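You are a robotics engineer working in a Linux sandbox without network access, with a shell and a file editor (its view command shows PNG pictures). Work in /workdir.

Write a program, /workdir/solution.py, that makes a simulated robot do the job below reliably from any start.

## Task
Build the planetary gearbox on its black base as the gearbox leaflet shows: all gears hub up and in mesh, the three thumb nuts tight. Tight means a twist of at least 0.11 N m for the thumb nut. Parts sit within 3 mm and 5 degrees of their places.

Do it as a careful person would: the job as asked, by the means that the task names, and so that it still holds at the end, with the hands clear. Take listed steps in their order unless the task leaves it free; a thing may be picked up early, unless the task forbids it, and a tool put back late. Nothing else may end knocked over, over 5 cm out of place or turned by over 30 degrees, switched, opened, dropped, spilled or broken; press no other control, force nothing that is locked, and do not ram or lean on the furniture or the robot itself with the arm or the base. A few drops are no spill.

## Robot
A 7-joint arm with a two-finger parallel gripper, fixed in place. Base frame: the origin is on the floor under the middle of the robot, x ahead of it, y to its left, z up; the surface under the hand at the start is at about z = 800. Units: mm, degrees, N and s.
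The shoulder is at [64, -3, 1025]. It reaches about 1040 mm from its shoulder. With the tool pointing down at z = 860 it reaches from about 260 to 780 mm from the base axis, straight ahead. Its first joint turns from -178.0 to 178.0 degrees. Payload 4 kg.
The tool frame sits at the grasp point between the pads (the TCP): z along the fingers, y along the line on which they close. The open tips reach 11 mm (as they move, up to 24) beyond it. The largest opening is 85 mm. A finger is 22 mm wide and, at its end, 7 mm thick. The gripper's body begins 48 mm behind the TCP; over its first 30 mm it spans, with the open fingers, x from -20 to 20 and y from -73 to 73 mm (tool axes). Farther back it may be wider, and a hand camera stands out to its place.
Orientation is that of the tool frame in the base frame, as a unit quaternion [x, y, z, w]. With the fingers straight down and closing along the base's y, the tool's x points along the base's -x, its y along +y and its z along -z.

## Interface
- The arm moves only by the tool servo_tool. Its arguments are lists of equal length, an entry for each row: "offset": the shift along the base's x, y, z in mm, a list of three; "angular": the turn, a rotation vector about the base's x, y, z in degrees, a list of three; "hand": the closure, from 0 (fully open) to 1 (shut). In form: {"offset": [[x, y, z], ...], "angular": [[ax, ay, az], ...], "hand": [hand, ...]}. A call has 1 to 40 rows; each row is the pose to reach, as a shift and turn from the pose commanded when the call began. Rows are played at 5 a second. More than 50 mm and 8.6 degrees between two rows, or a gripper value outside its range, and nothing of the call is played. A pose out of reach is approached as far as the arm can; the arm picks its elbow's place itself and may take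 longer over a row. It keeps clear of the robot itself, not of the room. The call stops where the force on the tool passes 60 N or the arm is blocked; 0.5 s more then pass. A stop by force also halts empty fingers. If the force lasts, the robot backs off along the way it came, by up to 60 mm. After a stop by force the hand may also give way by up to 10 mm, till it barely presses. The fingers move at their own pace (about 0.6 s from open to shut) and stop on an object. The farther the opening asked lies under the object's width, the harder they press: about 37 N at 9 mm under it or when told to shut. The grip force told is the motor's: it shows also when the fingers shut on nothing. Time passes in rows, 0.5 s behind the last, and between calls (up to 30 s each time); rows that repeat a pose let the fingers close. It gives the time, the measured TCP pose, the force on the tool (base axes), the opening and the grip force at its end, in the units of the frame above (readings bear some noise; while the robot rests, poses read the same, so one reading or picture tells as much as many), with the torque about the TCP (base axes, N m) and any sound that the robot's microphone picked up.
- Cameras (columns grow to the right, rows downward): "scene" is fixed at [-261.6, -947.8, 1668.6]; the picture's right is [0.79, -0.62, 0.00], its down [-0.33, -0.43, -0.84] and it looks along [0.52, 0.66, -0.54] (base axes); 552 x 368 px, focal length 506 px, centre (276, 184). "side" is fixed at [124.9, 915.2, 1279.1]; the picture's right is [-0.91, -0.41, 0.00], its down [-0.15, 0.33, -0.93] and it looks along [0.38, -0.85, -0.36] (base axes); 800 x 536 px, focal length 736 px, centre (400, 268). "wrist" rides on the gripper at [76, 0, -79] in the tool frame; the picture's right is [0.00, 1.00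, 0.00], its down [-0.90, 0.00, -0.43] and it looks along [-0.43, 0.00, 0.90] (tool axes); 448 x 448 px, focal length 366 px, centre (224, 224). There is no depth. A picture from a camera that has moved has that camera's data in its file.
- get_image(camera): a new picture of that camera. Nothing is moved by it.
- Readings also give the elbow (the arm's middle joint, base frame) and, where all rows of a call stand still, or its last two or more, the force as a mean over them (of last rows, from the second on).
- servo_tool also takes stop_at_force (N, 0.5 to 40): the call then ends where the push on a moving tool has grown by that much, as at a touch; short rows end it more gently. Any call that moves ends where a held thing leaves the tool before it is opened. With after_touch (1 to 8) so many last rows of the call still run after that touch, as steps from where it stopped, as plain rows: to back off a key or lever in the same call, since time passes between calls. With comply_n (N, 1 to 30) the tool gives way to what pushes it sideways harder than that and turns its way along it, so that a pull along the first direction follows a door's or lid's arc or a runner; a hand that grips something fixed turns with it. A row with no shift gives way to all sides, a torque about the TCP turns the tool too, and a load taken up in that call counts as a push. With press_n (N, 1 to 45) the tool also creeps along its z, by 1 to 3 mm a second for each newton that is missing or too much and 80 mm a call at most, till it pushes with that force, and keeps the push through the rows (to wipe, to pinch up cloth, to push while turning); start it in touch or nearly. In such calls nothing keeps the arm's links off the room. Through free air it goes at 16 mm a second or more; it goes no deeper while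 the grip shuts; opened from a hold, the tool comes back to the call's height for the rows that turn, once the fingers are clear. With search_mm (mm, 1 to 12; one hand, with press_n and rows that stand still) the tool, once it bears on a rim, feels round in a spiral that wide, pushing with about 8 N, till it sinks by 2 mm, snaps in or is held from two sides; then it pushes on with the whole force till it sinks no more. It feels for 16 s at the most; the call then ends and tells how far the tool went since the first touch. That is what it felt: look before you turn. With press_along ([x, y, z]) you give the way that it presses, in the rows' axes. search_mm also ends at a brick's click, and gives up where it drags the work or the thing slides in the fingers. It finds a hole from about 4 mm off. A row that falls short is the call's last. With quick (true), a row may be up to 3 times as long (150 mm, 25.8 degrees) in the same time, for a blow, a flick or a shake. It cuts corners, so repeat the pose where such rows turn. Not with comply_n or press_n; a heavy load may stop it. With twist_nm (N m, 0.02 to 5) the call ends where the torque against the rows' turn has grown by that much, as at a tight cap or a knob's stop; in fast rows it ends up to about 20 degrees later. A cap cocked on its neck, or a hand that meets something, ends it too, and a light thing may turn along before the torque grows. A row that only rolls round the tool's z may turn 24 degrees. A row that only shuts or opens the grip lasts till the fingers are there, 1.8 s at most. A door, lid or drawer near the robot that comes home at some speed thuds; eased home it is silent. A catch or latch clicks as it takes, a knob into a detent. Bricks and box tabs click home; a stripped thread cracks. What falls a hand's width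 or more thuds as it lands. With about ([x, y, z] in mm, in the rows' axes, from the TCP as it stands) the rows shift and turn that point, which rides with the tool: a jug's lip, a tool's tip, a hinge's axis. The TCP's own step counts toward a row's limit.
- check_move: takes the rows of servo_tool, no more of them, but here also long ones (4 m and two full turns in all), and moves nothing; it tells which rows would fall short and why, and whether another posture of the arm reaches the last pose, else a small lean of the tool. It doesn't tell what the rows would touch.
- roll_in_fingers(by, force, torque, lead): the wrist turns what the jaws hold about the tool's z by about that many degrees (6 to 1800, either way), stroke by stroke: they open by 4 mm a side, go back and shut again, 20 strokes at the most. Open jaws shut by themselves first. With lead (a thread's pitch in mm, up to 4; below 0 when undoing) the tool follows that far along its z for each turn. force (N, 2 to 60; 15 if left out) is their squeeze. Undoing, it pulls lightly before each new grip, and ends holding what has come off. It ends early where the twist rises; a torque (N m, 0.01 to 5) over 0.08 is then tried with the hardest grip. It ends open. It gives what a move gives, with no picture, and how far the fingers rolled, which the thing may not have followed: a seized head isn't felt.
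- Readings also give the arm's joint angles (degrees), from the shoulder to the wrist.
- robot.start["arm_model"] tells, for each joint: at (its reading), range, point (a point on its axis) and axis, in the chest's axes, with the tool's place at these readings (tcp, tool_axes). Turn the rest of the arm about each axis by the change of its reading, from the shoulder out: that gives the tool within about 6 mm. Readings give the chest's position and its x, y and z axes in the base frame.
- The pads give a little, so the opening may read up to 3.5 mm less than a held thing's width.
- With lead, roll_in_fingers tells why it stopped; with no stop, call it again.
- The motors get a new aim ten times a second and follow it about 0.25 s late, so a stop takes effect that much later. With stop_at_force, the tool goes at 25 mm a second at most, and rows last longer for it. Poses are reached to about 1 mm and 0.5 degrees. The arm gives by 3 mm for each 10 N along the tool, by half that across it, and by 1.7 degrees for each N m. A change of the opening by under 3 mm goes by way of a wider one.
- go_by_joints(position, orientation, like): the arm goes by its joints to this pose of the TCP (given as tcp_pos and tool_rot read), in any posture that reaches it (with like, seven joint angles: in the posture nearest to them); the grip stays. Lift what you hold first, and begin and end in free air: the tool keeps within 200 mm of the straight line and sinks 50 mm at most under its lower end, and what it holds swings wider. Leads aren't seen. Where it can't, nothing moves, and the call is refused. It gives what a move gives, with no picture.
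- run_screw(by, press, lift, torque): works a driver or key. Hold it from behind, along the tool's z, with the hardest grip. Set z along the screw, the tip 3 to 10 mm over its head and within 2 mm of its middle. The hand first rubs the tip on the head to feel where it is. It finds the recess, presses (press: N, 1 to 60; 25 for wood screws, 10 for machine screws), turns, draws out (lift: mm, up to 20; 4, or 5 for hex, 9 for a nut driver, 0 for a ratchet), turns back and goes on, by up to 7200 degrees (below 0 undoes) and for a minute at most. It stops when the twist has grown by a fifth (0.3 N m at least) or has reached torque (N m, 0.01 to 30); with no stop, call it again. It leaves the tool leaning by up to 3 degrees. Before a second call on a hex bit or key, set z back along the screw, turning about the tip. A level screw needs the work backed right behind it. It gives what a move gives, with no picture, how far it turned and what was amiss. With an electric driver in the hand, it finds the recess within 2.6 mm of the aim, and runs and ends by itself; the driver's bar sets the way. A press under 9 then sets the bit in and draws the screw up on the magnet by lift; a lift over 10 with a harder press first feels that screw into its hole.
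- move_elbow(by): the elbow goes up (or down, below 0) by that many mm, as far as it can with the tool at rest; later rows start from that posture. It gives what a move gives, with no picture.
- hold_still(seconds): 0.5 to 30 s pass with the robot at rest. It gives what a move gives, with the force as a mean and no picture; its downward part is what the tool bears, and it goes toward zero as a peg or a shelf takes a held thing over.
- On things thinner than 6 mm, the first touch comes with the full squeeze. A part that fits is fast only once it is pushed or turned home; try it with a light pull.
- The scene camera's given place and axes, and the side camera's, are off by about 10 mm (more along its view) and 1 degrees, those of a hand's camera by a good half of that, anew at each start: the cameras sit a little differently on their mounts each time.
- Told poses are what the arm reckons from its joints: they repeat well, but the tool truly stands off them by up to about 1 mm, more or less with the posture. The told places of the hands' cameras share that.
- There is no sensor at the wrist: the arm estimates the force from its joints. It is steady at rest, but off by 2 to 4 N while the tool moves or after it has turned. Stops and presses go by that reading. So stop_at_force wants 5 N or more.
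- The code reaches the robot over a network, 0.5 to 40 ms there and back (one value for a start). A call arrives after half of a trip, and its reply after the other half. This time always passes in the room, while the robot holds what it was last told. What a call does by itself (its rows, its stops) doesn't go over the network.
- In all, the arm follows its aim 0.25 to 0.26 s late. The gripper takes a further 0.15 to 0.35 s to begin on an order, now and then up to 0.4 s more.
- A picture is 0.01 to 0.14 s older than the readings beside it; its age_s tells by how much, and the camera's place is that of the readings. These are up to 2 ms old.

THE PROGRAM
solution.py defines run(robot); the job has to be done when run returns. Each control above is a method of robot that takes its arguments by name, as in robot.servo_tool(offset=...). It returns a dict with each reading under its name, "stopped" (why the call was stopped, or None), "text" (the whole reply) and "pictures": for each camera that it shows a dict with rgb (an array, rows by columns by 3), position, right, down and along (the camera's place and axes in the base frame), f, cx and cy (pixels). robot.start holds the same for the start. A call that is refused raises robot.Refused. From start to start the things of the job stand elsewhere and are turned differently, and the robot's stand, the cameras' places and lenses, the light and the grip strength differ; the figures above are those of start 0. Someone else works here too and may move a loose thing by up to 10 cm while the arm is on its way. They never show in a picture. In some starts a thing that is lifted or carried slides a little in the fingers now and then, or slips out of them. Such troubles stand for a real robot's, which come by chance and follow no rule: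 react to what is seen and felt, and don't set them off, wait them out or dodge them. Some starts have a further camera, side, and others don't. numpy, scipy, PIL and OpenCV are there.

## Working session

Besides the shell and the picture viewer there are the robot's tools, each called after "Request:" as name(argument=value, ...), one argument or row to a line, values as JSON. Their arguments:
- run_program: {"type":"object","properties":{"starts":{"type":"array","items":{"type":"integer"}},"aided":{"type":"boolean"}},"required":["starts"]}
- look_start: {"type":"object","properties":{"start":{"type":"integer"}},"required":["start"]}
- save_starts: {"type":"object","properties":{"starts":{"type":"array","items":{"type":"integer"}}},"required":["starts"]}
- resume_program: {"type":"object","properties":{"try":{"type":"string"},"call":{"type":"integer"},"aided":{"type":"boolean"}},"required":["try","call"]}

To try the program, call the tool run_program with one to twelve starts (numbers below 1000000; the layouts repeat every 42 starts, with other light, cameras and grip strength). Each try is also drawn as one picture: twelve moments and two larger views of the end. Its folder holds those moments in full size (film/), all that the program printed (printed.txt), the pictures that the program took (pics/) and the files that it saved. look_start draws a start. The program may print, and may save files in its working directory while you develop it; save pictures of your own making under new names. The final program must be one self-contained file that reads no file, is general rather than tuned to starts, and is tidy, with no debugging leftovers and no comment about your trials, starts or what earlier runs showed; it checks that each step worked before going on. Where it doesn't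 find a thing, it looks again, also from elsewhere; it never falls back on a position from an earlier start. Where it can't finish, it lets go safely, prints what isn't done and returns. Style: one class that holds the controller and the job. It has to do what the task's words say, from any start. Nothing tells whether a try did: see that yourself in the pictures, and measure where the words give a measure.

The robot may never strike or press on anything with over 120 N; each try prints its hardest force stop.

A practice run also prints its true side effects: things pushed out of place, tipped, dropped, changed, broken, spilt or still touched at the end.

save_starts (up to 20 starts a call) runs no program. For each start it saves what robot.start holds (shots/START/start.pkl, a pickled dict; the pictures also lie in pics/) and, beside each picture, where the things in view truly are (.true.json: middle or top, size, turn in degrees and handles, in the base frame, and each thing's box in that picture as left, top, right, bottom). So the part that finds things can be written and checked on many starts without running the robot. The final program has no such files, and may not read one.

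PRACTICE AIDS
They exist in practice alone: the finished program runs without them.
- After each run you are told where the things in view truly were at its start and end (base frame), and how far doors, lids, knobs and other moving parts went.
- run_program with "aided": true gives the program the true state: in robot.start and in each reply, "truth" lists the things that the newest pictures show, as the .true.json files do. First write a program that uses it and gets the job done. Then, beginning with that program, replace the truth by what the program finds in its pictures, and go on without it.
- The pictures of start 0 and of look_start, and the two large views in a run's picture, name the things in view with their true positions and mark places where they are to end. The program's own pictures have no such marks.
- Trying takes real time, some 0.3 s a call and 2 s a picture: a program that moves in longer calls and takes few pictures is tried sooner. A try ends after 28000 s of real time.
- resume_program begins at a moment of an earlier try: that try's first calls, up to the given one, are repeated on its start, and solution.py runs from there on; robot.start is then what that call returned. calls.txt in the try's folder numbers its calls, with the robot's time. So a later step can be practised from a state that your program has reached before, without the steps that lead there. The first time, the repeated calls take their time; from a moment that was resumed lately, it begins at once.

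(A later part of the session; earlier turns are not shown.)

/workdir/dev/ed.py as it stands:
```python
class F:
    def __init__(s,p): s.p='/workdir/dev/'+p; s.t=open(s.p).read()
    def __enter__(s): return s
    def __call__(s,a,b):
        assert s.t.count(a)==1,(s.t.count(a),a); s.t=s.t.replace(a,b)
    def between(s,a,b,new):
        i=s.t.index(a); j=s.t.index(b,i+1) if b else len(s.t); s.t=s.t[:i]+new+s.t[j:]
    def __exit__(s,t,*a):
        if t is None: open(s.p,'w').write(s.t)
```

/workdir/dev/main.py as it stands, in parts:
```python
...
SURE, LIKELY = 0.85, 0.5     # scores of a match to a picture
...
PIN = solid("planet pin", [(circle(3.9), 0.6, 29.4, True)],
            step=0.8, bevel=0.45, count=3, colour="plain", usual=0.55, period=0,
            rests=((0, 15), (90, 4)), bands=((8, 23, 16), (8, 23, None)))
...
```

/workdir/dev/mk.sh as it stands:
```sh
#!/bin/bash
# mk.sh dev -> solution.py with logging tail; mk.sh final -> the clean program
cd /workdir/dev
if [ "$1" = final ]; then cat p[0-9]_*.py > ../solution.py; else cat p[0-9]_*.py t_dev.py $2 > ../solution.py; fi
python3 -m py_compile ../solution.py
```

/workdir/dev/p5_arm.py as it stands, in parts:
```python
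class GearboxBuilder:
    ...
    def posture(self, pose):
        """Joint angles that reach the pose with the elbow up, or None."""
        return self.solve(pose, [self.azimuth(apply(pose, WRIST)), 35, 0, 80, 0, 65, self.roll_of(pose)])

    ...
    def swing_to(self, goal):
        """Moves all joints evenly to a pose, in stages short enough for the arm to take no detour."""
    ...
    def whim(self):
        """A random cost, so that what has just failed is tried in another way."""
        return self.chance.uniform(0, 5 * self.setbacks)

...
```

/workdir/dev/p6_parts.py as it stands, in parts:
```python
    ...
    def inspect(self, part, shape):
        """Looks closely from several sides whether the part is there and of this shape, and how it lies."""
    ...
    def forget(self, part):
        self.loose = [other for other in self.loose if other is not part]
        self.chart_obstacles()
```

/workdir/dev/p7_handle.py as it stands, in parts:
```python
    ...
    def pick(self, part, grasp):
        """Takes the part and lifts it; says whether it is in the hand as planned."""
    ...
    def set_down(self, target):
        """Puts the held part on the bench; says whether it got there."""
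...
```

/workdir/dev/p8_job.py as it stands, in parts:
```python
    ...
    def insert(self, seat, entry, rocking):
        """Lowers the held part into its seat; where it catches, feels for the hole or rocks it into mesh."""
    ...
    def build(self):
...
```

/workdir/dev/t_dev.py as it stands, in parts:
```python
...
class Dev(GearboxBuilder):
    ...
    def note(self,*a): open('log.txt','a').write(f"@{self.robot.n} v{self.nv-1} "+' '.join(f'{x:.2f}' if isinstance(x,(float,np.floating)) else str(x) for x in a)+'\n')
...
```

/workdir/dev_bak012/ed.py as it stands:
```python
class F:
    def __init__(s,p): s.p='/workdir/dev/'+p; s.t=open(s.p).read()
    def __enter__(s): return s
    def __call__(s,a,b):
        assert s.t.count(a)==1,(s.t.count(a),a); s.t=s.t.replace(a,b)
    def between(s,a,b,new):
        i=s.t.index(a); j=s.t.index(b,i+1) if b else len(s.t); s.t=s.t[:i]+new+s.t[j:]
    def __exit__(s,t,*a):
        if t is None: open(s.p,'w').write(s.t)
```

View /tmp/a.png

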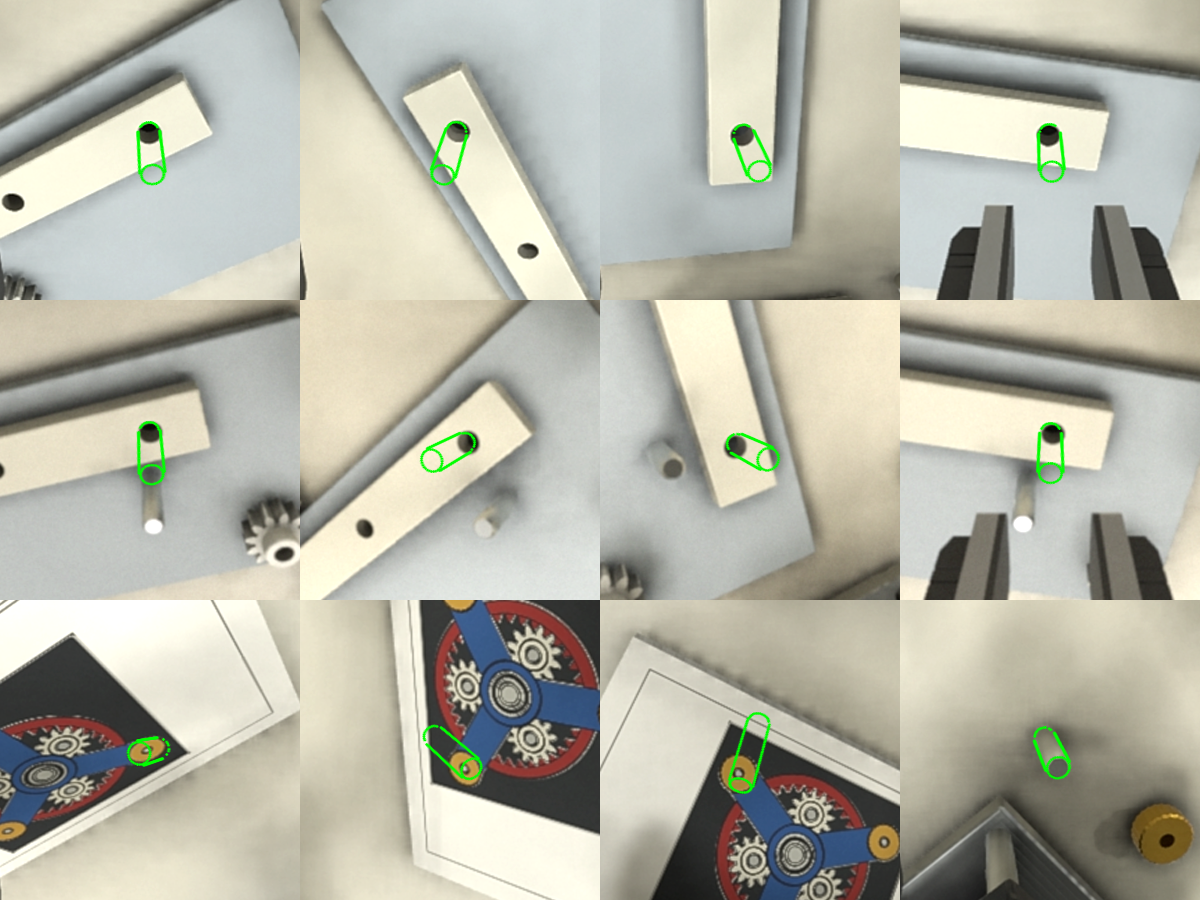

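```bash
cd /workdir/dev; cat > /tmp/e.py <<'E'
import sys; sys.path.insert(0,'/workdir/dev')
from ed import F
with F('p5_arm.py') as f:
    f('''    def swing_to(self, goal):
        """Moves all joints evenly to a pose, in stages short enough for the arm to take no detour."""
        first, last = np.array(self.reading["joint angles"]), self.posture(goal)
''','''    def swing_to(self, goal, last):
        """Moves all joints evenly to a pose and its posture, in stages short enough for the arm to take no detour."""
        first = np.array(self.reading["joint angles"])
''')
    f("self.swing_to(ends[1])","self.swing_to(ends[1], postures[1])")
with F('p6_parts.py') as f:
    f('''            for part in sorted(alike, key=lambda p: (p.shape is not shape, self.whim() / 50 - p.score)):
                if self.inspect(part, shape):
                    return part
                if part.shape is shape:
                    self.forget(part)
                    if part.score > SURE:
                        break
                    self.mistaken.append(part)
''','''            doubtful = []
            for part in sorted(alike, key=lambda p: (p.shape is not shape, self.whim() / 50 - p.score)):
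                if self.inspect(part, shape):
                    if part.score > SURE or shape is not PIN:
                        return part
                    doubtful.append(part)
                elif part.shape is shape:
                    self.forget(part)
                    if part.score > SURE:
                        break
                    self.mistaken.append(part)
            if doubtful:
                return max(doubtful, key=lambda p: p.score - self.whim() / 100)
''')
with F('p8_job.py') as f:
    f("except (RuntimeError, self.robot.Refused) as trouble:","except Exception as trouble:")
with F('t_dev.py') as f:
    f('''    def look(self):''','''    def build(self):
        try: super().build()
        except Exception: self.note(traceback.format_exc()); raise
    def look(self):''')
E
python3 /tmp/e.py; grep -n "pick(part" p7_handle.py
```

```text
166:                elif self.pick(part, grasp) and self.set_down(target):
169:            elif self.pick(part, grasp):
```

```bash
cd /workdir/dev; cat > /tmp/e.py <<'E'
import sys; sys.path.insert(0,'/workdir/dev')
from ed import F
with F('p7_handle.py') as f:
    f('''                if grasp is None:
                    self.forget(part)
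                    self.mistaken.append(part)
                elif self.pick(part, grasp) and self.set_down(target):
                    self.setbacks += 0.3
                    continue
            elif self.pick(part, grasp):
                return
''','''                if grasp and self.pick(part, grasp) and self.set_down(target):
                    self.setbacks += 0.3
                    continue
            elif self.pick(part, grasp):
                return
            if grasp is None or (shape is PIN and part.score < SURE and not self.held):
                self.forget(part)
                self.mistaken.append(part)
''')
E
python3 /tmp/e.py; ./mk.sh final; python3 lint.py | grep -v "unused local"; ./mk.sh dev
```

```text
unused globals {'run', '_'}
undefined attrs set() unused {'__init__', 'run'}
long []
```

Request:
run_program(
  starts=[46,62,43,56,58,60,61,63,64,65],
  aided=true,
)

```text
start 46: the program ran to its end; ended at 1377 s after 486 calls; force stops 0; side effects: none; picture: runs/014_start46/film.png
truly, at the start (base frame, mm): planet pin middle [771.0, -20.0, 815.0], turned -50.0 degrees; planet gear middle [700.0, 122.0, 810.0], turned 142.0 degrees; planet pin middle [754.0, -72.0, 815.0], turned 160.0 degrees; planet gear middle [460.0, -52.0, 810.0], turned 170.0 degrees; planet pin middle [649.0, 328.0, 815.0], turned -39.0 degrees; planet gear middle [627.0, 111.0, 815.0], turned -15.0 degrees; sun gear middle [511.0, 14.0, 810.0], turned 16.0 degrees; ring gear middle [593.0, -177.0, 842.0], turned -81.0 degrees; bearing bridge middle [559.0, -371.0, 817.0], turned 14.0 degrees; thumb nut middle [780.0, -285.0, 807.0], turned -125.0 degrees; thumb nut middle [765.0, -140.0, 807.0], turned -7.0 degrees; thumb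 nut middle [710.0, -116.0, 807.0], turned -22.0 degrees; ring board middle [552.0, -235.0, 804.0], turned -90.0 degrees
truly, at the end (base frame, mm): planet pin middle [625.0, 26.0, 871.0], turned -45.0 degrees; planet gear middle [625.0, -16.0, 876.0], turned 31.0 degrees; planet pin middle [625.0, -16.0, 871.0], turned 129.0 degrees; planet gear middle [625.0, 26.0, 876.0], turned -118.0 degrees; planet pin middle [589.0, 5.0, 871.0], turned -66.0 degrees; planet gear middle [589.0, 5.0, 876.0], turned 3.0 degrees; sun gear middle [613.0, 5.0, 876.0], turned 42.0 degrees; ring gear middle [613.0, 5.0, 900.0], turned -64.0 degrees; bearing bridge middle [606.0, 17.0, 916.0], turned 30.0 degrees; thumb nut middle [586.0, -42.0, 920.0], turned -24.0 degrees; thumb nut middle [668.0, 5.0, 920.0], turned 36.0 degrees; thumb nut middle [586.0, 53.0, 920.0], turned 60.0 degrees; gearbox base middle [620.0, 5.0, 860.0], turned -90.0 degrees; gear board middle [561.0, 223.0, 809.0], turned -88.0 degrees; ring board middle [552.0, -235.0, 804.0], turned -90.0 degrees
truly, parts that move: vise handle turns from 0 (shut) to 360 (open) degrees: 0 at the start, 0 to 0 on the way, 0 at the end
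The gearbox is built and its three thumb nuts are tight.
fitted 12 real 2342 cpu 73 MB 260

start 62: the program ran to its end; ended at 2879 s after 1846 calls; force stops 0; side effects: none; picture: runs/014_start62/film.png
truly, at the start (base frame, mm): planet pin middle [594.0, 351.0, 815.0], turned -3.0 degrees; planet gear middle [728.0, 30.0, 810.0], turned 109.0 degrees; planet pin middle [606.0, 191.0, 823.0], turned -50.0 degrees; planet gear middle [464.0, -3.0, 810.0], turned -164.0 degrees; planet pin middle [498.0, 126.0, 815.0], turned -20.0 degrees; planet gear middle [517.0, -25.0, 810.0], turned 134.0 degrees; sun gear middle [726.0, 213.0, 810.0], turned -130.0 degrees; ring gear middle [522.0, -180.0, 842.0], turned 178.0 degrees; bearing bridge middle [686.0, -359.0, 817.0], turned -123.0 degrees; thumb nut middle [687.0, -107.0, 811.0], turned -86.0 degrees; thumb nut middle [704.0, -225.0, 807.0], turned 127.0 degrees; thumb nut middle [571.0, -420.0, 807.0], turned -31.0 degrees; gearbox base middle [620.0, 5.0, 860.0], turned -90.0 degrees; gear board middle [612.0, 212.0, 809.0], turned -88.0 degrees; ring board middle [580.0, -235.0, 804.0], turned -90.0 degrees
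truly, at the end (base frame, mm): planet pin middle [625.0, 27.0, 871.0], turned -8.0 degrees; planet gear middle [625.0, 27.0, 876.0], turned -1.0 degrees; planet pin middle [625.0, -15.0, 871.0], turned -100.0 degrees; planet gear middle [625.0, -15.0, 876.0], turned 119.0 degrees; planet pin middle [589.0, 5.0, 871.0], turned -34.0 degrees; planet gear middle [589.0, 5.0, 876.0], turned 89.0 degrees; sun gear middle [613.0, 5.0, 876.0], turned -162.0 degrees; ring gear middle [613.0, 5.0, 900.0], turned -165.0 degrees; bearing bridge middle [627.0, 5.0, 916.0], turned -89.0 degrees; thumb nut middle [587.0, -88.0, 811.0], turned -72.0 degrees; thumb nut middle [668.0, 6.0, 920.0], turned -122.0 degrees; thumb nut middle [585.0, 53.0, 920.0], turned 92.0 degrees; gearbox base middle [620.0, 6.0, 860.0], turned -89.0 degrees; ring board middle [580.0, -235.0, 804.0], turned -90.0 degrees; gear board middle [612.0, 212.0, 809.0], turned -88.0 degrees
truly, parts that move: vise release button slides from 0 (shut) to 6 (open) mm: -0 at the start, -0 to -0 on the way, -0 at the end; vise handle turns from 0 (shut) to 360 (open) degrees: 0 at the start, 0 to 0 on the way, 0 at the end
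Not finished: the thumb nut could not be taken and fitted. Still to fit: 1 x thumb nut.
fitted 11 real 3695 cpu 354 MB 295

start 43: the program ran to its end; ended at 1030 s after 559 calls; force stops 0; side effects: none; picture: runs/014_start43/film.png
truly, at the start (base frame, mm): planet pin middle [590.0, 391.0, 815.0], turned 144.0 degrees; planet gear middle [352.0, 248.0, 810.0], turned 4.0 degrees; planet pin middle [561.0, 318.0, 804.0], turned -89.0 degrees; planet gear middle [389.0, 305.0, 810.0], turned -37.0 degrees; planet pin middle [336.0, 105.0, 815.0], turned -141.0 degrees; planet gear middle [451.0, 499.0, 818.0], turned 87.0 degrees; sun gear middle [612.0, 198.0, 810.0], turned 93.0 degrees; ring gear middle [408.0, 0.0, 842.0], turned 115.0 degrees; bearing bridge middle [406.0, -184.0, 815.0], turned -103.0 degrees; thumb nut middle [612.0, 305.0, 807.0], turned -91.0 degrees; thumb nut middle [530.0, -24.0, 815.0], turned -70.0 degrees; thumb nut middle [390.0, 152.0, 807.0], turned -142.0 degrees; gearbox base middle [520.0, 205.0, 860.0], turned -90.0 degrees; gear board middle [490.0, 425.0, 809.0], turned -90.0 degrees
truly, at the end (base frame, mm): planet pin middle [532.0, 232.0, 881.0], turned -165.0 degrees; planet gear middle [352.0, 248.0, 810.0], turned 4.0 degrees; planet pin middle [561.0, 318.0, 804.0], turned -89.0 degrees; planet gear middle [389.0, 305.0, 810.0], turned -37.0 degrees; planet pin middle [522.0, 214.0, 870.0], turned 10.0 degrees; planet gear middle [451.0, 499.0, 818.0], turned 87.0 degrees; sun gear middle [612.0, 198.0, 810.0], turned 93.0 degrees; ring gear middle [408.0, 0.0, 842.0], turned 115.0 degrees; bearing bridge middle [406.0, -184.0, 815.0], turned -103.0 degrees; thumb nut middle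 [612.0, 305.0, 807.0], turned -91.0 degrees; thumb nut middle [530.0, -24.0, 815.0], turned -70.0 degrees; thumb nut middle [390.0, 152.0, 807.0], turned -142.0 degrees; ring board middle [508.0, -50.0, 804.0], turned -83.0 degrees; gearbox base middle [520.0, 205.0, 860.0], turned -90.0 degrees
truly, parts that move: vise handle turns from 0 (shut) to 360 (open) degrees: 0 at the start, 0 to 0 on the way, 0 at the end
Not finished: no planet pin was found. Still to fit: 3 x planet pin, 1 x sun gear, 3 x planet gear, 1 x ring gear, 1 x bearing bridge, 3 x thumb nut.
fitted 0 real 1219 cpu 260 MB 289

start 56: the program ran to its end; ended at 1768 s after 838 calls; force stops 0; side effects: none; picture: runs/014_start56/film.png
truly, at the start (base frame, mm): planet pin middle [457.0, 380.0, 815.0], turned 172.0 degrees; planet gear middle [651.0, 233.0, 810.0], turned -129.0 degrees; planet pin middle [678.0, 134.0, 815.0], turned -84.0 degrees; planet gear middle [652.0, 345.0, 810.0], turned 111.0 degrees; planet pin middle [554.0, 201.0, 815.0], turned 109.0 degrees; planet gear middle [457.0, 101.0, 810.0], turned -143.0 degrees; sun gear middle [400.0, 249.0, 810.0], turned 28.0 degrees; ring gear middle [534.0, -29.0, 842.0], turned -87.0 degrees; bearing bridge middle [535.0, -295.0, 815.0], turned -171.0 degrees; thumb nut middle [645.0, -117.0, 807.0], turned 109.0 degrees; thumb nut middle [433.0, 188.0, 807.0], turned 1.0 degrees; thumb nut middle [393.0, -219.0, 807.0], turned 55.0 degrees; ring board middle [535.0, -139.0, 804.0], turned -93.0 degrees; gearbox base middle [570.0, 105.0, 860.0], turned -90.0 degrees
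truly, at the end (base frame, mm): planet pin middle [575.0, 125.0, 871.0], turned -172.0 degrees; planet gear middle [575.0, 125.0, 876.0], turned -105.0 degrees; planet pin middle [539.0, 105.0, 871.0], turned 120.0 degrees; planet gear middle [575.0, 84.0, 876.0], turned 15.0 degrees; planet pin middle [575.0, 84.0, 871.0], turned 110.0 degrees; planet gear middle [539.0, 104.0, 876.0], turned -134.0 degrees; sun gear middle [563.0, 104.0, 876.0], turned -120.0 degrees; ring gear middle [563.0, 104.0, 900.0], turned -70.0 degrees; bearing bridge middle [578.0, 104.0, 916.0], turned -90.0 degrees; thumb nut middle [536.0, 57.0, 920.0], turned -131.0 degrees; thumb nut middle [536.0, 152.0, 920.0], turned 58.0 degrees; thumb nut middle [618.0, 105.0, 920.0], turned -177.0 degrees; gearbox base middle [570.0, 105.0, 860.0], turned -90.0 degrees; ring board middle [535.0, -139.0, 804.0], turned -93.0 degrees
truly, parts that move: vise handle turns from 0 (shut) to 360 (open) degrees: 0 at the start, 0 to 0 on the way, 0 at the end
The gearbox is built and its three thumb nuts are tight.
fitted 12 real 2689 cpu 127 MB 301

start 58: the program ran to its end; ended at 1322 s after 481 calls; force stops 0; side effects: none; picture: runs/014_start58/film.png
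truly, at the start (base frame, mm): planet pin middle [676.0, 220.0, 815.0], turned -175.0 degrees; planet gear middle [475.0, 305.0, 810.0], turned 121.0 degrees; planet pin middle [515.0, 220.0, 815.0], turned -3.0 degrees; planet gear middle [707.0, 73.0, 810.0], turned -116.0 degrees; planet pin middle [715.0, 224.0, 815.0], turned 44.0 degrees; planet gear middle [519.0, -43.0, 810.0], turned -56.0 degrees; sun gear middle [470.0, 115.0, 810.0], turned 62.0 degrees; ring gear middle [707.0, -271.0, 839.0], turned -69.0 degrees; bearing bridge middle [544.0, -419.0, 817.0], turned -173.0 degrees; thumb nut middle [467.0, -28.0, 807.0], turned 95.0 degrees; thumb nut middle [766.0, -106.0, 807.0], turned 175.0 degrees; thumb nut middle [445.0, -119.0, 807.0], turned 70.0 degrees; gear board middle [597.0, 193.0, 809.0], turned -92.0 degrees
truly, at the end (base frame, mm): planet pin middle [626.0, -66.0, 871.0], turned 134.0 degrees; planet gear middle [590.0, -45.0, 876.0], turned 68.0 degrees; planet pin middle [625.0, -24.0, 871.0], turned 21.0 degrees; planet gear middle [625.0, -24.0, 876.0], turned -81.0 degrees; planet pin middle [590.0, -45.0, 871.0], turned 14.0 degrees; planet gear middle [625.0, -66.0, 876.0], turned 39.0 degrees; sun gear middle [613.0, -45.0, 876.0], turned 66.0 degrees; ring gear middle [613.0, -45.0, 900.0], turned -72.0 degrees; bearing bridge middle [628.0, -45.0, 916.0], turned -90.0 degrees; thumb nut middle [586.0, -93.0, 920.0], turned 46.0 degrees; thumb nut middle [668.0, -45.0, 920.0], turned -93.0 degrees; thumb nut middle [586.0, 3.0, 920.0], turned 162.0 degrees; gearbox base middle [620.0, -45.0, 860.0], turned -90.0 degrees; gear board middle [597.0, 193.0, 809.0], turned -92.0 degrees
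truly, parts that move: vise handle turns from 0 (shut) to 360 (open) degrees: 0 at the start, 0 to 0 on the way, 0 at the end; vise release button slides from 0 (shut) to 6 (open) mm: -0 at the start, -0 to -0 on the way, -0 at the end
The gearbox is built and its three thumb nuts are tight.
fitted 12 real 2321 cpu 63 MB 285

start 60: the program ran to its end; ended at 1226 s after 422 calls; force stops 0; side effects: none; picture: runs/014_start60/film.png
truly, at the start (base frame, mm): planet pin middle [272.0, -283.0, 815.0], turned -19.0 degrees; planet gear middle [499.0, -245.0, 818.0], turned 94.0 degrees; planet pin middle [618.0, -112.0, 815.0], turned -8.0 degrees; planet gear middle [732.0, -184.0, 810.0], turned -4.0 degrees; planet pin middle [436.0, -313.0, 815.0], turned 175.0 degrees; planet gear middle [575.0, -56.0, 810.0], turned 54.0 degrees; sun gear middle [345.0, -475.0, 810.0], turned 36.0 degrees; ring gear middle [91.0, -534.0, 842.0], turned -107.0 degrees; bearing bridge middle [151.0, -695.0, 817.0], turned 81.0 degrees; thumb nut middle [393.0, -287.0, 807.0], turned -19.0 degrees; thumb nut middle [359.0, -542.0, 807.0], turned 131.0 degrees; thumb nut middle [301.0, -262.0, 807.0], turned -39.0 degrees; gearbox base middle [407.0, -400.0, 860.0], turned -135.0 degrees; ring board middle [182.0, -552.0, 804.0], turned -134.0 degrees
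truly, at the end (base frame, mm): planet pin middle [425.0, -389.0, 871.0], turned 46.0 degrees; planet gear middle [425.0, -389.0, 876.0], turned 150.0 degrees; planet pin middle [395.0, -418.0, 871.0], turned -79.0 degrees; planet gear middle [395.0, -418.0, 876.0], turned -91.0 degrees; planet pin middle [385.0, -378.0, 871.0], turned 74.0 degrees; planet gear middle [385.0, -378.0, 876.0], turned 2.0 degrees; sun gear middle [402.0, -395.0, 876.0], turned 74.0 degrees; ring gear middle [402.0, -395.0, 900.0], turned -65.0 degrees; bearing bridge middle [388.0, -398.0, 916.0], turned 104.0 degrees; thumb nut middle [416.0, -342.0, 920.0], turned -81.0 degrees; thumb nut middle [440.0, -434.0, 920.0], turned -138.0 degrees; thumb nut middle [348.0, -409.0, 920.0], turned 2.0 degrees; gear board middle [541.0, -223.0, 809.0], turned -135.0 degrees
truly, parts that move: vise release button slides from 0 (shut) to 6 (open) mm: -0 at the start, -0 to -0 on the way, -0 at the end
The gearbox is built and its three thumb nuts are tight.
fitted 12 real 2169 cpu 43 MB 262

start 61: the program ran to its end; ended at 1504 s after 600 calls; force stops 0; side effects: none; picture: runs/014_start61/film.png
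truly, at the start (base frame, mm): planet pin middle [464.0, -89.0, 815.0], turned 10.0 degrees; planet gear middle [671.0, 229.0, 810.0], turned -68.0 degrees; planet pin middle [669.0, 319.0, 815.0], turned 84.0 degrees; planet gear middle [683.0, 36.0, 810.0], turned -164.0 degrees; planet pin middle [662.0, -8.0, 815.0], turned 12.0 degrees; planet gear middle [573.0, 98.0, 818.0], turned 46.0 degrees; sun gear middle [474.0, 18.0, 810.0], turned 16.0 degrees; ring gear middle [466.0, -260.0, 840.0], turned -163.0 degrees; bearing bridge middle [492.0, -440.0, 817.0], turned 25.0 degrees; thumb nut middle [471.0, -126.0, 807.0], turned 76.0 degrees; thumb nut middle [723.0, -183.0, 807.0], turned 123.0 degrees; thumb nut middle [702.0, -231.0, 807.0], turned 175.0 degrees; gear board middle [583.0, 122.0, 809.0], turned -92.0 degrees; gearbox base middle [620.0, -95.0, 860.0], turned -90.0 degrees
truly, at the end (base frame, mm): planet pin middle [625.0, -116.0, 871.0], turned -12.0 degrees; planet gear middle [625.0, -116.0, 876.0], turned -154.0 degrees; planet pin middle [625.0, -74.0, 871.0], turned 98.0 degrees; planet gear middle [589.0, -95.0, 876.0], turned 146.0 degrees; planet pin middle [589.0, -95.0, 871.0], turned -84.0 degrees; planet gear middle [625.0, -74.0, 876.0], turned 86.0 degrees; sun gear middle [613.0, -95.0, 876.0], turned -12.0 degrees; ring gear middle [613.0, -95.0, 900.0], turned -166.0 degrees; bearing bridge middle [606.0, -83.0, 916.0], turned 30.0 degrees; thumb nut middle [586.0, -143.0, 920.0], turned 164.0 degrees; thumb nut middle [585.0, -47.0, 920.0], turned -152.0 degrees; thumb nut middle [668.0, -95.0, 920.0], turned -98.0 degrees; gearbox base middle [620.0, -95.0, 860.0], turned -90.0 degrees; gear board middle [583.0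, 122.0, 809.0], turned -92.0 degrees
The gearbox is built and its three thumb nuts are tight.
fitted 12 real 2379 cpu 101 MB 290

start 63: the program ran to its end; ended at 1243 s after 759 calls; force stops 0; side effects: none; picture: runs/014_start63/film.png
truly, at the start (base frame, mm): planet pin middle [391.0, 292.0, 815.0], turned -35.0 degrees; planet gear middle [499.0, 391.0, 818.0], turned 93.0 degrees; planet pin middle [668.0, 95.0, 815.0], turned -45.0 degrees; planet gear middle [496.0, 207.0, 818.0], turned 128.0 degrees; planet pin middle [630.0, 451.0, 815.0], turned 151.0 degrees; planet gear middle [638.0, -88.0, 815.0], turned -118.0 degrees; sun gear middle [628.0, 157.0, 810.0], turned 91.0 degrees; ring gear middle [442.0, 92.0, 834.0], turned 3.0 degrees; bearing bridge middle [467.0, -191.0, 817.0], turned 167.0 degrees; thumb nut middle [536.0, -43.0, 807.0], turned -114.0 degrees; thumb nut middle [467.0, -30.0, 807.0], turned 150.0 degrees; thumb nut middle [394.0, -19.0, 807.0], turned 96.0 degrees; gearbox base middle [570.0, 55.0, 860.0], turned -90.0 degrees; gear board middle [540.0, 275.0, 809.0], turned -90.0 degrees
truly, at the end (base frame, mm): planet pin middle [575.0, 75.0, 871.0], turned -41.0 degrees; planet gear middle [576.0, 75.0, 876.0], turned 101.0 degrees; planet pin middle [539.0, 55.0, 871.0], turned 154.0 degrees; planet gear middle [575.0, 34.0, 876.0], turned 42.0 degrees; planet pin middle [575.0, 34.0, 871.0], turned 81.0 degrees; sun gear middle [563.0, 55.0, 876.0], turned 63.0 degrees; ring gear middle [442.0, 92.0, 834.0], turned 3.0 degrees; bearing bridge middle [467.0, -191.0, 817.0], turned 167.0 degrees; thumb nut middle [536.0, -43.0, 807.0], turned -114.0 degrees; thumb nut middle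 [467.0, -30.0, 807.0], turned 150.0 degrees; thumb nut middle [394.0, -19.0, 807.0], turned 96.0 degrees; gearbox base middle [570.0, 55.0, 860.0], turned -90.0 degrees; ring board middle [554.0, -220.0, 804.0], turned -101.0 degrees
Not finished: no planet gear was found. Still to fit: 1 x planet gear, 1 x ring gear, 1 x bearing bridge, 3 x thumb nut.
fitted 6 real 1477 cpu 299 MB 292

start 64: the program ran to its end; ended at 1225 s after 391 calls; force stops 0; side effects: none; picture: runs/014_start64/film.png
truly, at the start (base frame, mm): planet pin middle [475.0, 267.0, 823.0], turned -52.0 degrees; planet gear middle [456.0, 159.0, 818.0], turned 96.0 degrees; planet pin middle [422.0, 185.0, 815.0], turned 97.0 degrees; planet gear middle [400.0, 16.0, 810.0], turned 28.0 degrees; planet pin middle [594.0, 321.0, 815.0], turned -100.0 degrees; planet gear middle [524.0, 415.0, 810.0], turned 138.0 degrees; sun gear middle [382.0, 359.0, 810.0], turned -138.0 degrees; ring gear middle [436.0, -192.0, 842.0], turned -84.0 degrees; bearing bridge middle [374.0, -327.0, 816.0], turned -106.0 degrees; thumb nut middle [343.0, -1.0, 807.0], turned 14.0 degrees; thumb nut middle [605.0, 184.0, 807.0], turned -154.0 degrees; thumb nut middle [568.0, -359.0, 815.0], turned -31.0 degrees; gear board middle [490.0, 225.0, 809.0], turned -90.0 degrees
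truly, at the end (base frame, mm): planet pin middle [525.0, -16.0, 871.0], turned -118.0 degrees; planet gear middle [524.0, -16.0, 876.0], turned 10.0 degrees; planet pin middle [489.0, 5.0, 871.0], turned 68.0 degrees; planet gear middle [489.0, 5.0, 876.0], turned -20.0 degrees; planet pin middle [525.0, 26.0, 871.0], turned -78.0 degrees; planet gear middle [524.0, 26.0, 876.0], turned 162.0 degrees; sun gear middle [512.0, 5.0, 876.0], turned 124.0 degrees; ring gear middle [512.0, 5.0, 900.0], turned -62.0 degrees; bearing bridge middle [526.0, 5.0, 916.0], turned -90.0 degrees; thumb nut middle [485.0, -43.0, 920.0], turned 71.0 degrees; thumb nut middle [568.0, 5.0, 920.0], turned -142.0 degrees; thumb nut middle [485.0, 53.0, 920.0], turned 87.0 degrees; gearbox base middle [520.0, 5.0, 860.0], turned -90.0 degrees; gear board middle [490.0, 225.0, 809.0], turned -90.0 degrees; ring board middle [480.0, -235.0, 804.0], turned -90.0 degrees; gearbox leaflet middle [746.0, 179.0, 933.0], turned -93.0 degrees
truly, parts that move: vise release button slides from 0 (shut) to 6 (open) mm: -0 at the start, -0 to -0 on the way, -0 at the end
The gearbox is built and its three thumb nuts are tight.
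fitted 12 real 2321 cpu 44 MB 261

start 65: the program ran to its end; ended at 1235 s after 417 calls; force stops 0; side effects: none; picture: runs/014_start65/film.png
truly, at the start (base frame, mm): planet pin middle [394.0, 458.0, 815.0], turned -81.0 degrees; planet gear middle [450.0, 392.0, 810.0], turned 81.0 degrees; planet pin middle [564.0, 377.0, 823.0], turned -63.0 degrees; planet gear middle [479.0, 644.0, 810.0], turned -108.0 degrees; planet pin middle [433.0, 251.0, 815.0], turned -6.0 degrees; planet gear middle [405.0, 515.0, 810.0], turned -44.0 degrees; sun gear middle [661.0, 204.0, 810.0], turned 174.0 degrees; ring gear middle [536.0, -207.0, 839.0], turned 95.0 degrees; bearing bridge middle [713.0, 66.0, 812.0], turned -145.0 degrees; thumb nut middle [428.0, 287.0, 807.0], turned 112.0 degrees; thumb nut middle [441.0, 211.0, 807.0], turned -82.0 degrees; thumb nut middle [548.0, -79.0, 815.0], turned -33.0 degrees; ring board middle [586.0, -35.0, 804.0], turned -78.0 degrees; gearbox base middle [570.0, 255.0, 860.0], turned -90.0 degrees
truly, at the end (base frame, mm): planet pin middle [575.0, 275.0, 871.0], turned -94.0 degrees; planet gear middle [539.0, 255.0, 876.0], turned 51.0 degrees; planet pin middle [539.0, 255.0, 871.0], turned -100.0 degrees; planet gear middle [575.0, 234.0, 876.0], turned 139.0 degrees; planet pin middle [576.0, 234.0, 871.0], turned 26.0 degrees; planet gear middle [575.0, 275.0, 876.0], turned -40.0 degrees; ring gear middle [564.0, 255.0, 900.0], turned 152.0 degrees; bearing bridge middle [578.0, 255.0, 916.0], turned -90.0 degrees; thumb nut middle [536.0, 207.0, 920.0], turned 163.0 degrees; thumb nut middle [536.0, 302.0, 920.0], turned -42.0 degrees; thumb nut middle [618.0, 255.0, 920.0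], turned 76.0 degrees; ring board middle [586.0, -35.0, 804.0], turned -78.0 degrees; gearbox base middle [570.0, 255.0, 860.0], turned -90.0 degrees
truly, parts that move: vise handle turns from 0 (shut) to 360 (open) degrees: 0 at the start, 0 to 0 on the way, 0 at the end
The gearbox is built and its three thumb nuts are tight.
fitted 12 real 2131 cpu 50 MB 262
```

```bash
cd /workdir/runs; grep -E "^@" 014_start43/log.txt | head -50 | cut -c1-150; grep FIND_BASE 012_start1/log.txt
```

```text
@29 v13 FIND_BASE [513.25 205.94 866.34] tilt 0.0 spin 0.1 [-1.47  4.63 -6.29] [ 0.05 -0.37  0.54]
@69 v32 SURVEY 
@75 v34 INSPECT True planet pin [336.37 105.67 814.72] tilt 0.12 score 1.18 was 1.18
@83 v36 CHECK_GRIP planet pin [-0.48  0.   -0.01] [ 0.    0.19 -0.25] 1.11
@84 v36 PICK True planet pin [336.8  106.04 814.72] pitch 0.00 roll -6.83 gap 11 w 8.10 20.00
@87 v36 INSERT False
@131 v56 SURVEY 
@131 v56 EMPTY_HAND None
@141 v59 INSPECT False planet pin [525.48 184.59 879.78] tilt 1.46 score 0.46 was 0.97
@183 v79 SURVEY 
@193 v82 INSPECT False planet pin [525.52 185.17 879.59] tilt 0.69 score 0.47 was 1.19
@235 v102 SURVEY 
@239 v104 INSPECT True planet pin [590.1  391.44 815.59] tilt 0.28 score 0.91 was 0.91
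@247 v106 CHECK_GRIP planet pin [-0.02  0.   -0.  ] [ 0.    0.12 -0.05] 0.60
@248 v106 PICK True planet pin [590.29 391.79 815.6 ] pitch 0.00 roll -4.61 gap 11 w 8.10 20.10
@252 v107 CHECK_GRIP planet pin [-0.03  0.    0.  ] [-0.    0.07  0.31] 0.80
@255 v107 LOWER 6.98
@258 v107 LOWER 1.39
@258 v107 INSERT True
@267 v110 CONFIRM False planet pin -0.23
@267 v110 EMPTY_HAND None
@278 v113 INSPECT True planet pin [522.37 214.32 870.05] tilt 89.83 score 0.68 was 0.68
@286 v116 INSPECT False planet pin [489.33 205.87 879.69] tilt 0.83 score 0.44 was 0.63
@295 v119 INSPECT False planet pin [520.52 427.05 823.09] tilt 90.22 score 0.33 was 0.75
@303 v122 INSPECT False planet pin [518.33 485.9  832.33] tilt 3.90 score 0.45 was 0.47
@310 v124 INSPECT True planet pin [560.65 318.76 803.19] tilt 89.71 score 0.87 was 0.87
@310 v124 PLAN_MOVE (None, None) (log error) 'NoneType' object has no attribute 'hold'
@310 v124 EMPTY_HAND None
@322 v127 INSPECT False planet pin [525.32 185.28 879.89] tilt 0.97 score 0.42 was 0.61
@337 v130 INSPECT True planet pin [522.32 215.15 869.82] tilt 91.54 score 0.74 was 0.74
@337 v130 PLAN_MOVE [370.77 412.49 827.27] tilt 180.0 spin 135.7 part [393.36 390.4  805.04] tilt 90.0 spin 31.3
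@344 v131 PICK False planet pin [521.97 214.53 869.84] pitch 90.00 roll 73.57 gap 11 w 19.20 0.10
@344 v131 EMPTY_HAND None
@388 v151 SURVEY 
@397 v154 INSPECT False planet pin [676.43 297.13 816.75] tilt 0.39 score 0.57 was 0.81
@405 v157 INSPECT False planet pin [574.32 208.8  922.12] tilt 1.91 score 0.18 was 0.48
@412 v160 INSPECT False planet pin [520.64 365.73 831.67] tilt 2.18 score 0.58 was 0.57
@454 v180 SURVEY 
@497 v200 SURVEY 
@504 v203 INSPECT False planet pin [517.26 483.43 823.14] tilt 90.03 score 0.31 was 0.98
@546 v223 SURVEY 
@556 v226 INSPECT False planet pin [489.51 205.84 879.49] tilt 0.81 score 0.46 was 0.93
@556 v226 Traceback (most recent call last):
@28 v10 FIND_BASE [512.35 203.97 865.17] tilt 0.0 spin -0.4 [0.97 0.16 3.15] [ 0.02 -0.5  -0.24]
```

```bash
cd /workdir/runs; grep -E "^@" 014_start63/log.txt | awk '{n=substr($1,2)+0} n>=195' | head -60 | cut -c1-150
```

```text
@195 v61 INSPECT True sun gear [627.78 156.29 810.22] tilt 0.77 score 1.53 was 1.53
@204 v63 CHECK_GRIP sun gear [0.26 0.   0.  ] [-0.    0.05 -0.04] 1.43
@205 v63 PICK True sun gear [627.24 156.3  810.24] pitch 0.00 roll 31.52 gap 11 w 16.60 27.00
@209 v64 CHECK_GRIP sun gear [0.1 0.  0. ] [ 0.   -0.09  0.2 ] 1.76
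@211 v64 LOWER 0.10
@211 v64 INSERT True
@214 v65 CONFIRM True sun gear 1.66
@214 v65 FIT None
@217 v66 READ_TEETH [6.3]
@223 v68 INSPECT True planet gear [498.86 390.28 817.54] tilt 0.46 score 1.35 was 1.35
@231 v70 CHECK_GRIP planet gear [-0.09  0.   -0.  ] [0.   0.   0.75] 1.12
@232 v70 PICK True planet gear [499.   390.48 817.57] pitch 0.00 roll -5.26 gap 11 w 14.40 27.00
@235 v71 CHECK_GRIP planet gear [ 0.03  0.   -0.01] [-0.    0.1  -0.03] 1.25
@237 v71 LOWER -0.24
@237 v71 INSERT True
@240 v72 CONFIRM True planet gear 1.56
@240 v72 FIT None
@243 v73 READ_TEETH [4.0, 11.3]
@248 v75 INSPECT True planet gear [495.67 206.32 817.45] tilt 0.48 score 1.37 was 1.37
@255 v77 CHECK_GRIP planet gear [ 0.02  0.   -0.  ] [ 0.   -0.   -0.07] 1.08
@256 v77 PICK True planet gear [495.92 206.58 817.48] pitch 0.00 roll 1.35 gap 11 w 14.80 27.40
@260 v78 CHECK_GRIP planet gear [0.77 0.   0.01] [-0.    0.06  0.24] 1.19
@262 v78 LOWER -0.26
@262 v78 INSERT True
@265 v79 CONFIRM True planet gear 1.51
@265 v79 FIT None
@269 v80 READ_TEETH [3.3, 11.2, 11.6]
@276 v82 INSPECT True planet gear [637.51 -88.84 814.03] tilt 25.19 score 1.36 was 1.36
@276 v82 PLAN_MOVE [ 593.2  -165.86  846.12] tilt 180.0 spin -24.9 part [ 593.2  -165.86  808.63] tilt 0.0 spin 80.0
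@286 v84 CHECK_GRIP planet gear [-0.16  0.   -0.01] [0.   0.01 3.93] 0.85
@287 v84 PICK False planet gear [637.89 -88.96 814.1 ] pitch 0.00 roll -105.90 gap 11 w 0.00 19.20
@329 v104 SURVEY 
@329 v104 EMPTY_HAND None
@338 v107 INSPECT False planet gear [571.24 206.01 820.  ] tilt 121.81 score 0.25 was 0.39
@380 v127 SURVEY 
@387 v130 INSPECT False planet gear [568.23 344.58 820.29] tilt 82.22 score 0.35 was 0.32
@429 v150 SURVEY 
@437 v152 INSPECT True planet gear [600.79 -21.71 813.63] tilt 90.04 score 0.86 was 0.86
@437 v152 PLAN_MOVE (None, None) (log error) 'NoneType' object has no attribute 'hold'
@437 v152 EMPTY_HAND None
@477 v172 SURVEY 
@518 v192 SURVEY 
@528 v195 INSPECT False planet gear [576.01  76.59 893.36] tilt 0.00 score 0.00 was 0.51
@570 v215 SURVEY 
@577 v217 INSPECT True planet gear [600.68 -21.82 814.13] tilt 90.09 score 0.97 was 0.97
@577 v217 PLAN_MOVE (None, None) (log error) 'NoneType' object has no attribute 'hold'
@577 v217 EMPTY_HAND None
@617 v237 SURVEY 
@624 v240 INSPECT False planet gear [575.13 342.98 823.49] tilt 24.48 score 0.10 was 0.33
@665 v260 SURVEY 
@708 v280 SURVEY 
@749 v300 SURVEY 
@757 v303 INSPECT False planet gear [576.08 202.13 829.9 ] tilt 69.57 score 0.24 was 0.38
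@757 v303 Traceback (most recent call last):
```

```bash
cd /workdir/runs; grep -E "^@" 014_start62/log.txt | grep -A200 "TIGHTEN" | grep -vE "ROLL_NUT|EMPTY|SURVEY" | sed -n 12,75p | cut -c1-150
```

```text
@479 v149 FIT None
@492 v152 INSPECT False thumb nut [ 688.57 -106.79  808.47] tilt 23.71 score 0.54 was 0.57
@625 v215 INSPECT True thumb nut [ 687.57 -107.32  810.73] tilt 89.21 score 0.74 was 0.74
@625 v215 PLAN_MOVE [ 598.32 -207.02  840.88] tilt 180.0 spin 64.9 part [ 591.52 -221.51  820.04] tilt 90.0 spin 40.0
@634 v217 CHECK_GRIP thumb nut [-0.19  0.    0.01] [ 0.    0.08 -0.  ] 0.68
@635 v217 PICK False thumb nut [ 687.22 -107.43  810.71] pitch 90.00 roll 24.53 gap 11 w 0.00 19.20
@685 v239 INSPECT True thumb nut [ 704.93 -100.24  807.7 ] tilt 179.85 score 0.92 was 0.92
@685 v239 PLAN_MOVE [ 588.21 -229.36  836.31] tilt 150.0 spin -113.9 part [ 591.66 -221.57  821.43] tilt 90.0 spin -167.8
@695 v241 CHECK_GRIP thumb nut [0.06 0.   0.02] [-0.01 -0.16  0.  ] 0.93
@696 v241 PICK True thumb nut [ 705.05 -100.96  807.72] pitch 120.00 roll 90.61 gap 11 w 21.60 26.30
@700 v242 CHECK_GRIP thumb nut [0.59 0.   0.01] [-0.11  0.02  0.06] 0.87
@702 v242 LOWER -2.13
@704 v242 SET_DOWN True
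@713 v245 INSPECT True thumb nut [ 595.99 -215.71  818.95] tilt 90.23 score 0.80 was 0.80
@713 v245 PLAN_MOVE [ 595.66 -230.23  835.5 ] tilt 140.0 spin -86.1 part [ 594.62 -214.9   811.85] tilt 0.0 spin 20.0
@722 v247 CHECK_GRIP thumb nut [-0.09  0.   -0.01] [0.88 0.03 1.05] 0.82
@723 v247 PICK True thumb nut [ 595.83 -215.26  818.95] pitch 40.00 roll -114.66 gap 11 w 21.60 26.30
@728 v248 CHECK_GRIP thumb nut [-0.16  0.   -0.01] [0.84 0.06 1.  ] 0.72
@731 v248 LOWER -1.86
@733 v248 SET_DOWN True
@742 v251 INSPECT False thumb nut [ 588.7  -220.52  820.05] tilt 88.65 score 0.03 was 2.00
@790 v273 INSPECT True thumb nut [588.35 -87.93 811.35] tilt 91.50 score 0.88 was 0.88
@790 v273 PLAN_MOVE (None, None) (log error) 'NoneType' object has no attribute 'hold'
@922 v336 INSPECT True thumb nut [588.45 -87.77 811.44] tilt 90.14 score 0.72 was 0.72
@922 v336 PLAN_MOVE (None, None) (log error) 'NoneType' object has no attribute 'hold'
@1057 v399 INSPECT True thumb nut [588.48 -87.96 811.68] tilt 90.56 score 0.83 was 0.83
@1057 v399 PLAN_MOVE (None, None) (log error) 'NoneType' object has no attribute 'hold'
@1187 v461 INSPECT True thumb nut [588.48 -87.88 811.55] tilt 91.62 score 0.87 was 0.87
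@1187 v461 PLAN_MOVE (None, None) (log error) 'NoneType' object has no attribute 'hold'
@1319 v524 INSPECT True thumb nut [588.51 -87.69 811.64] tilt 88.49 score 0.73 was 0.73
@1319 v524 PLAN_MOVE (None, None) (log error) 'NoneType' object has no attribute 'hold'
@1449 v586 INSPECT True thumb nut [588.25 -87.64 811.38] tilt 91.95 score 0.85 was 0.85
@1449 v586 PLAN_MOVE (None, None) (log error) 'NoneType' object has no attribute 'hold'
@1581 v649 INSPECT True thumb nut [588.5  -87.88 811.73] tilt 89.64 score 0.69 was 0.69
@1581 v649 PLAN_MOVE (None, None) (log error) 'NoneType' object has no attribute 'hold'
@1715 v712 INSPECT True thumb nut [588.5  -87.79 811.6 ] tilt 89.23 score 0.74 was 0.74
@1715 v712 PLAN_MOVE (None, None) (log error) 'NoneType' object has no attribute 'hold'
@1845 v774 INSPECT True thumb nut [588.37 -87.71 811.2 ] tilt 91.95 score 0.86 was 0.86
@1845 v774 PLAN_MOVE (None, None) (log error) 'NoneType' object has no attribute 'hold'
@1845 v774 Traceback (most recent call last):
```

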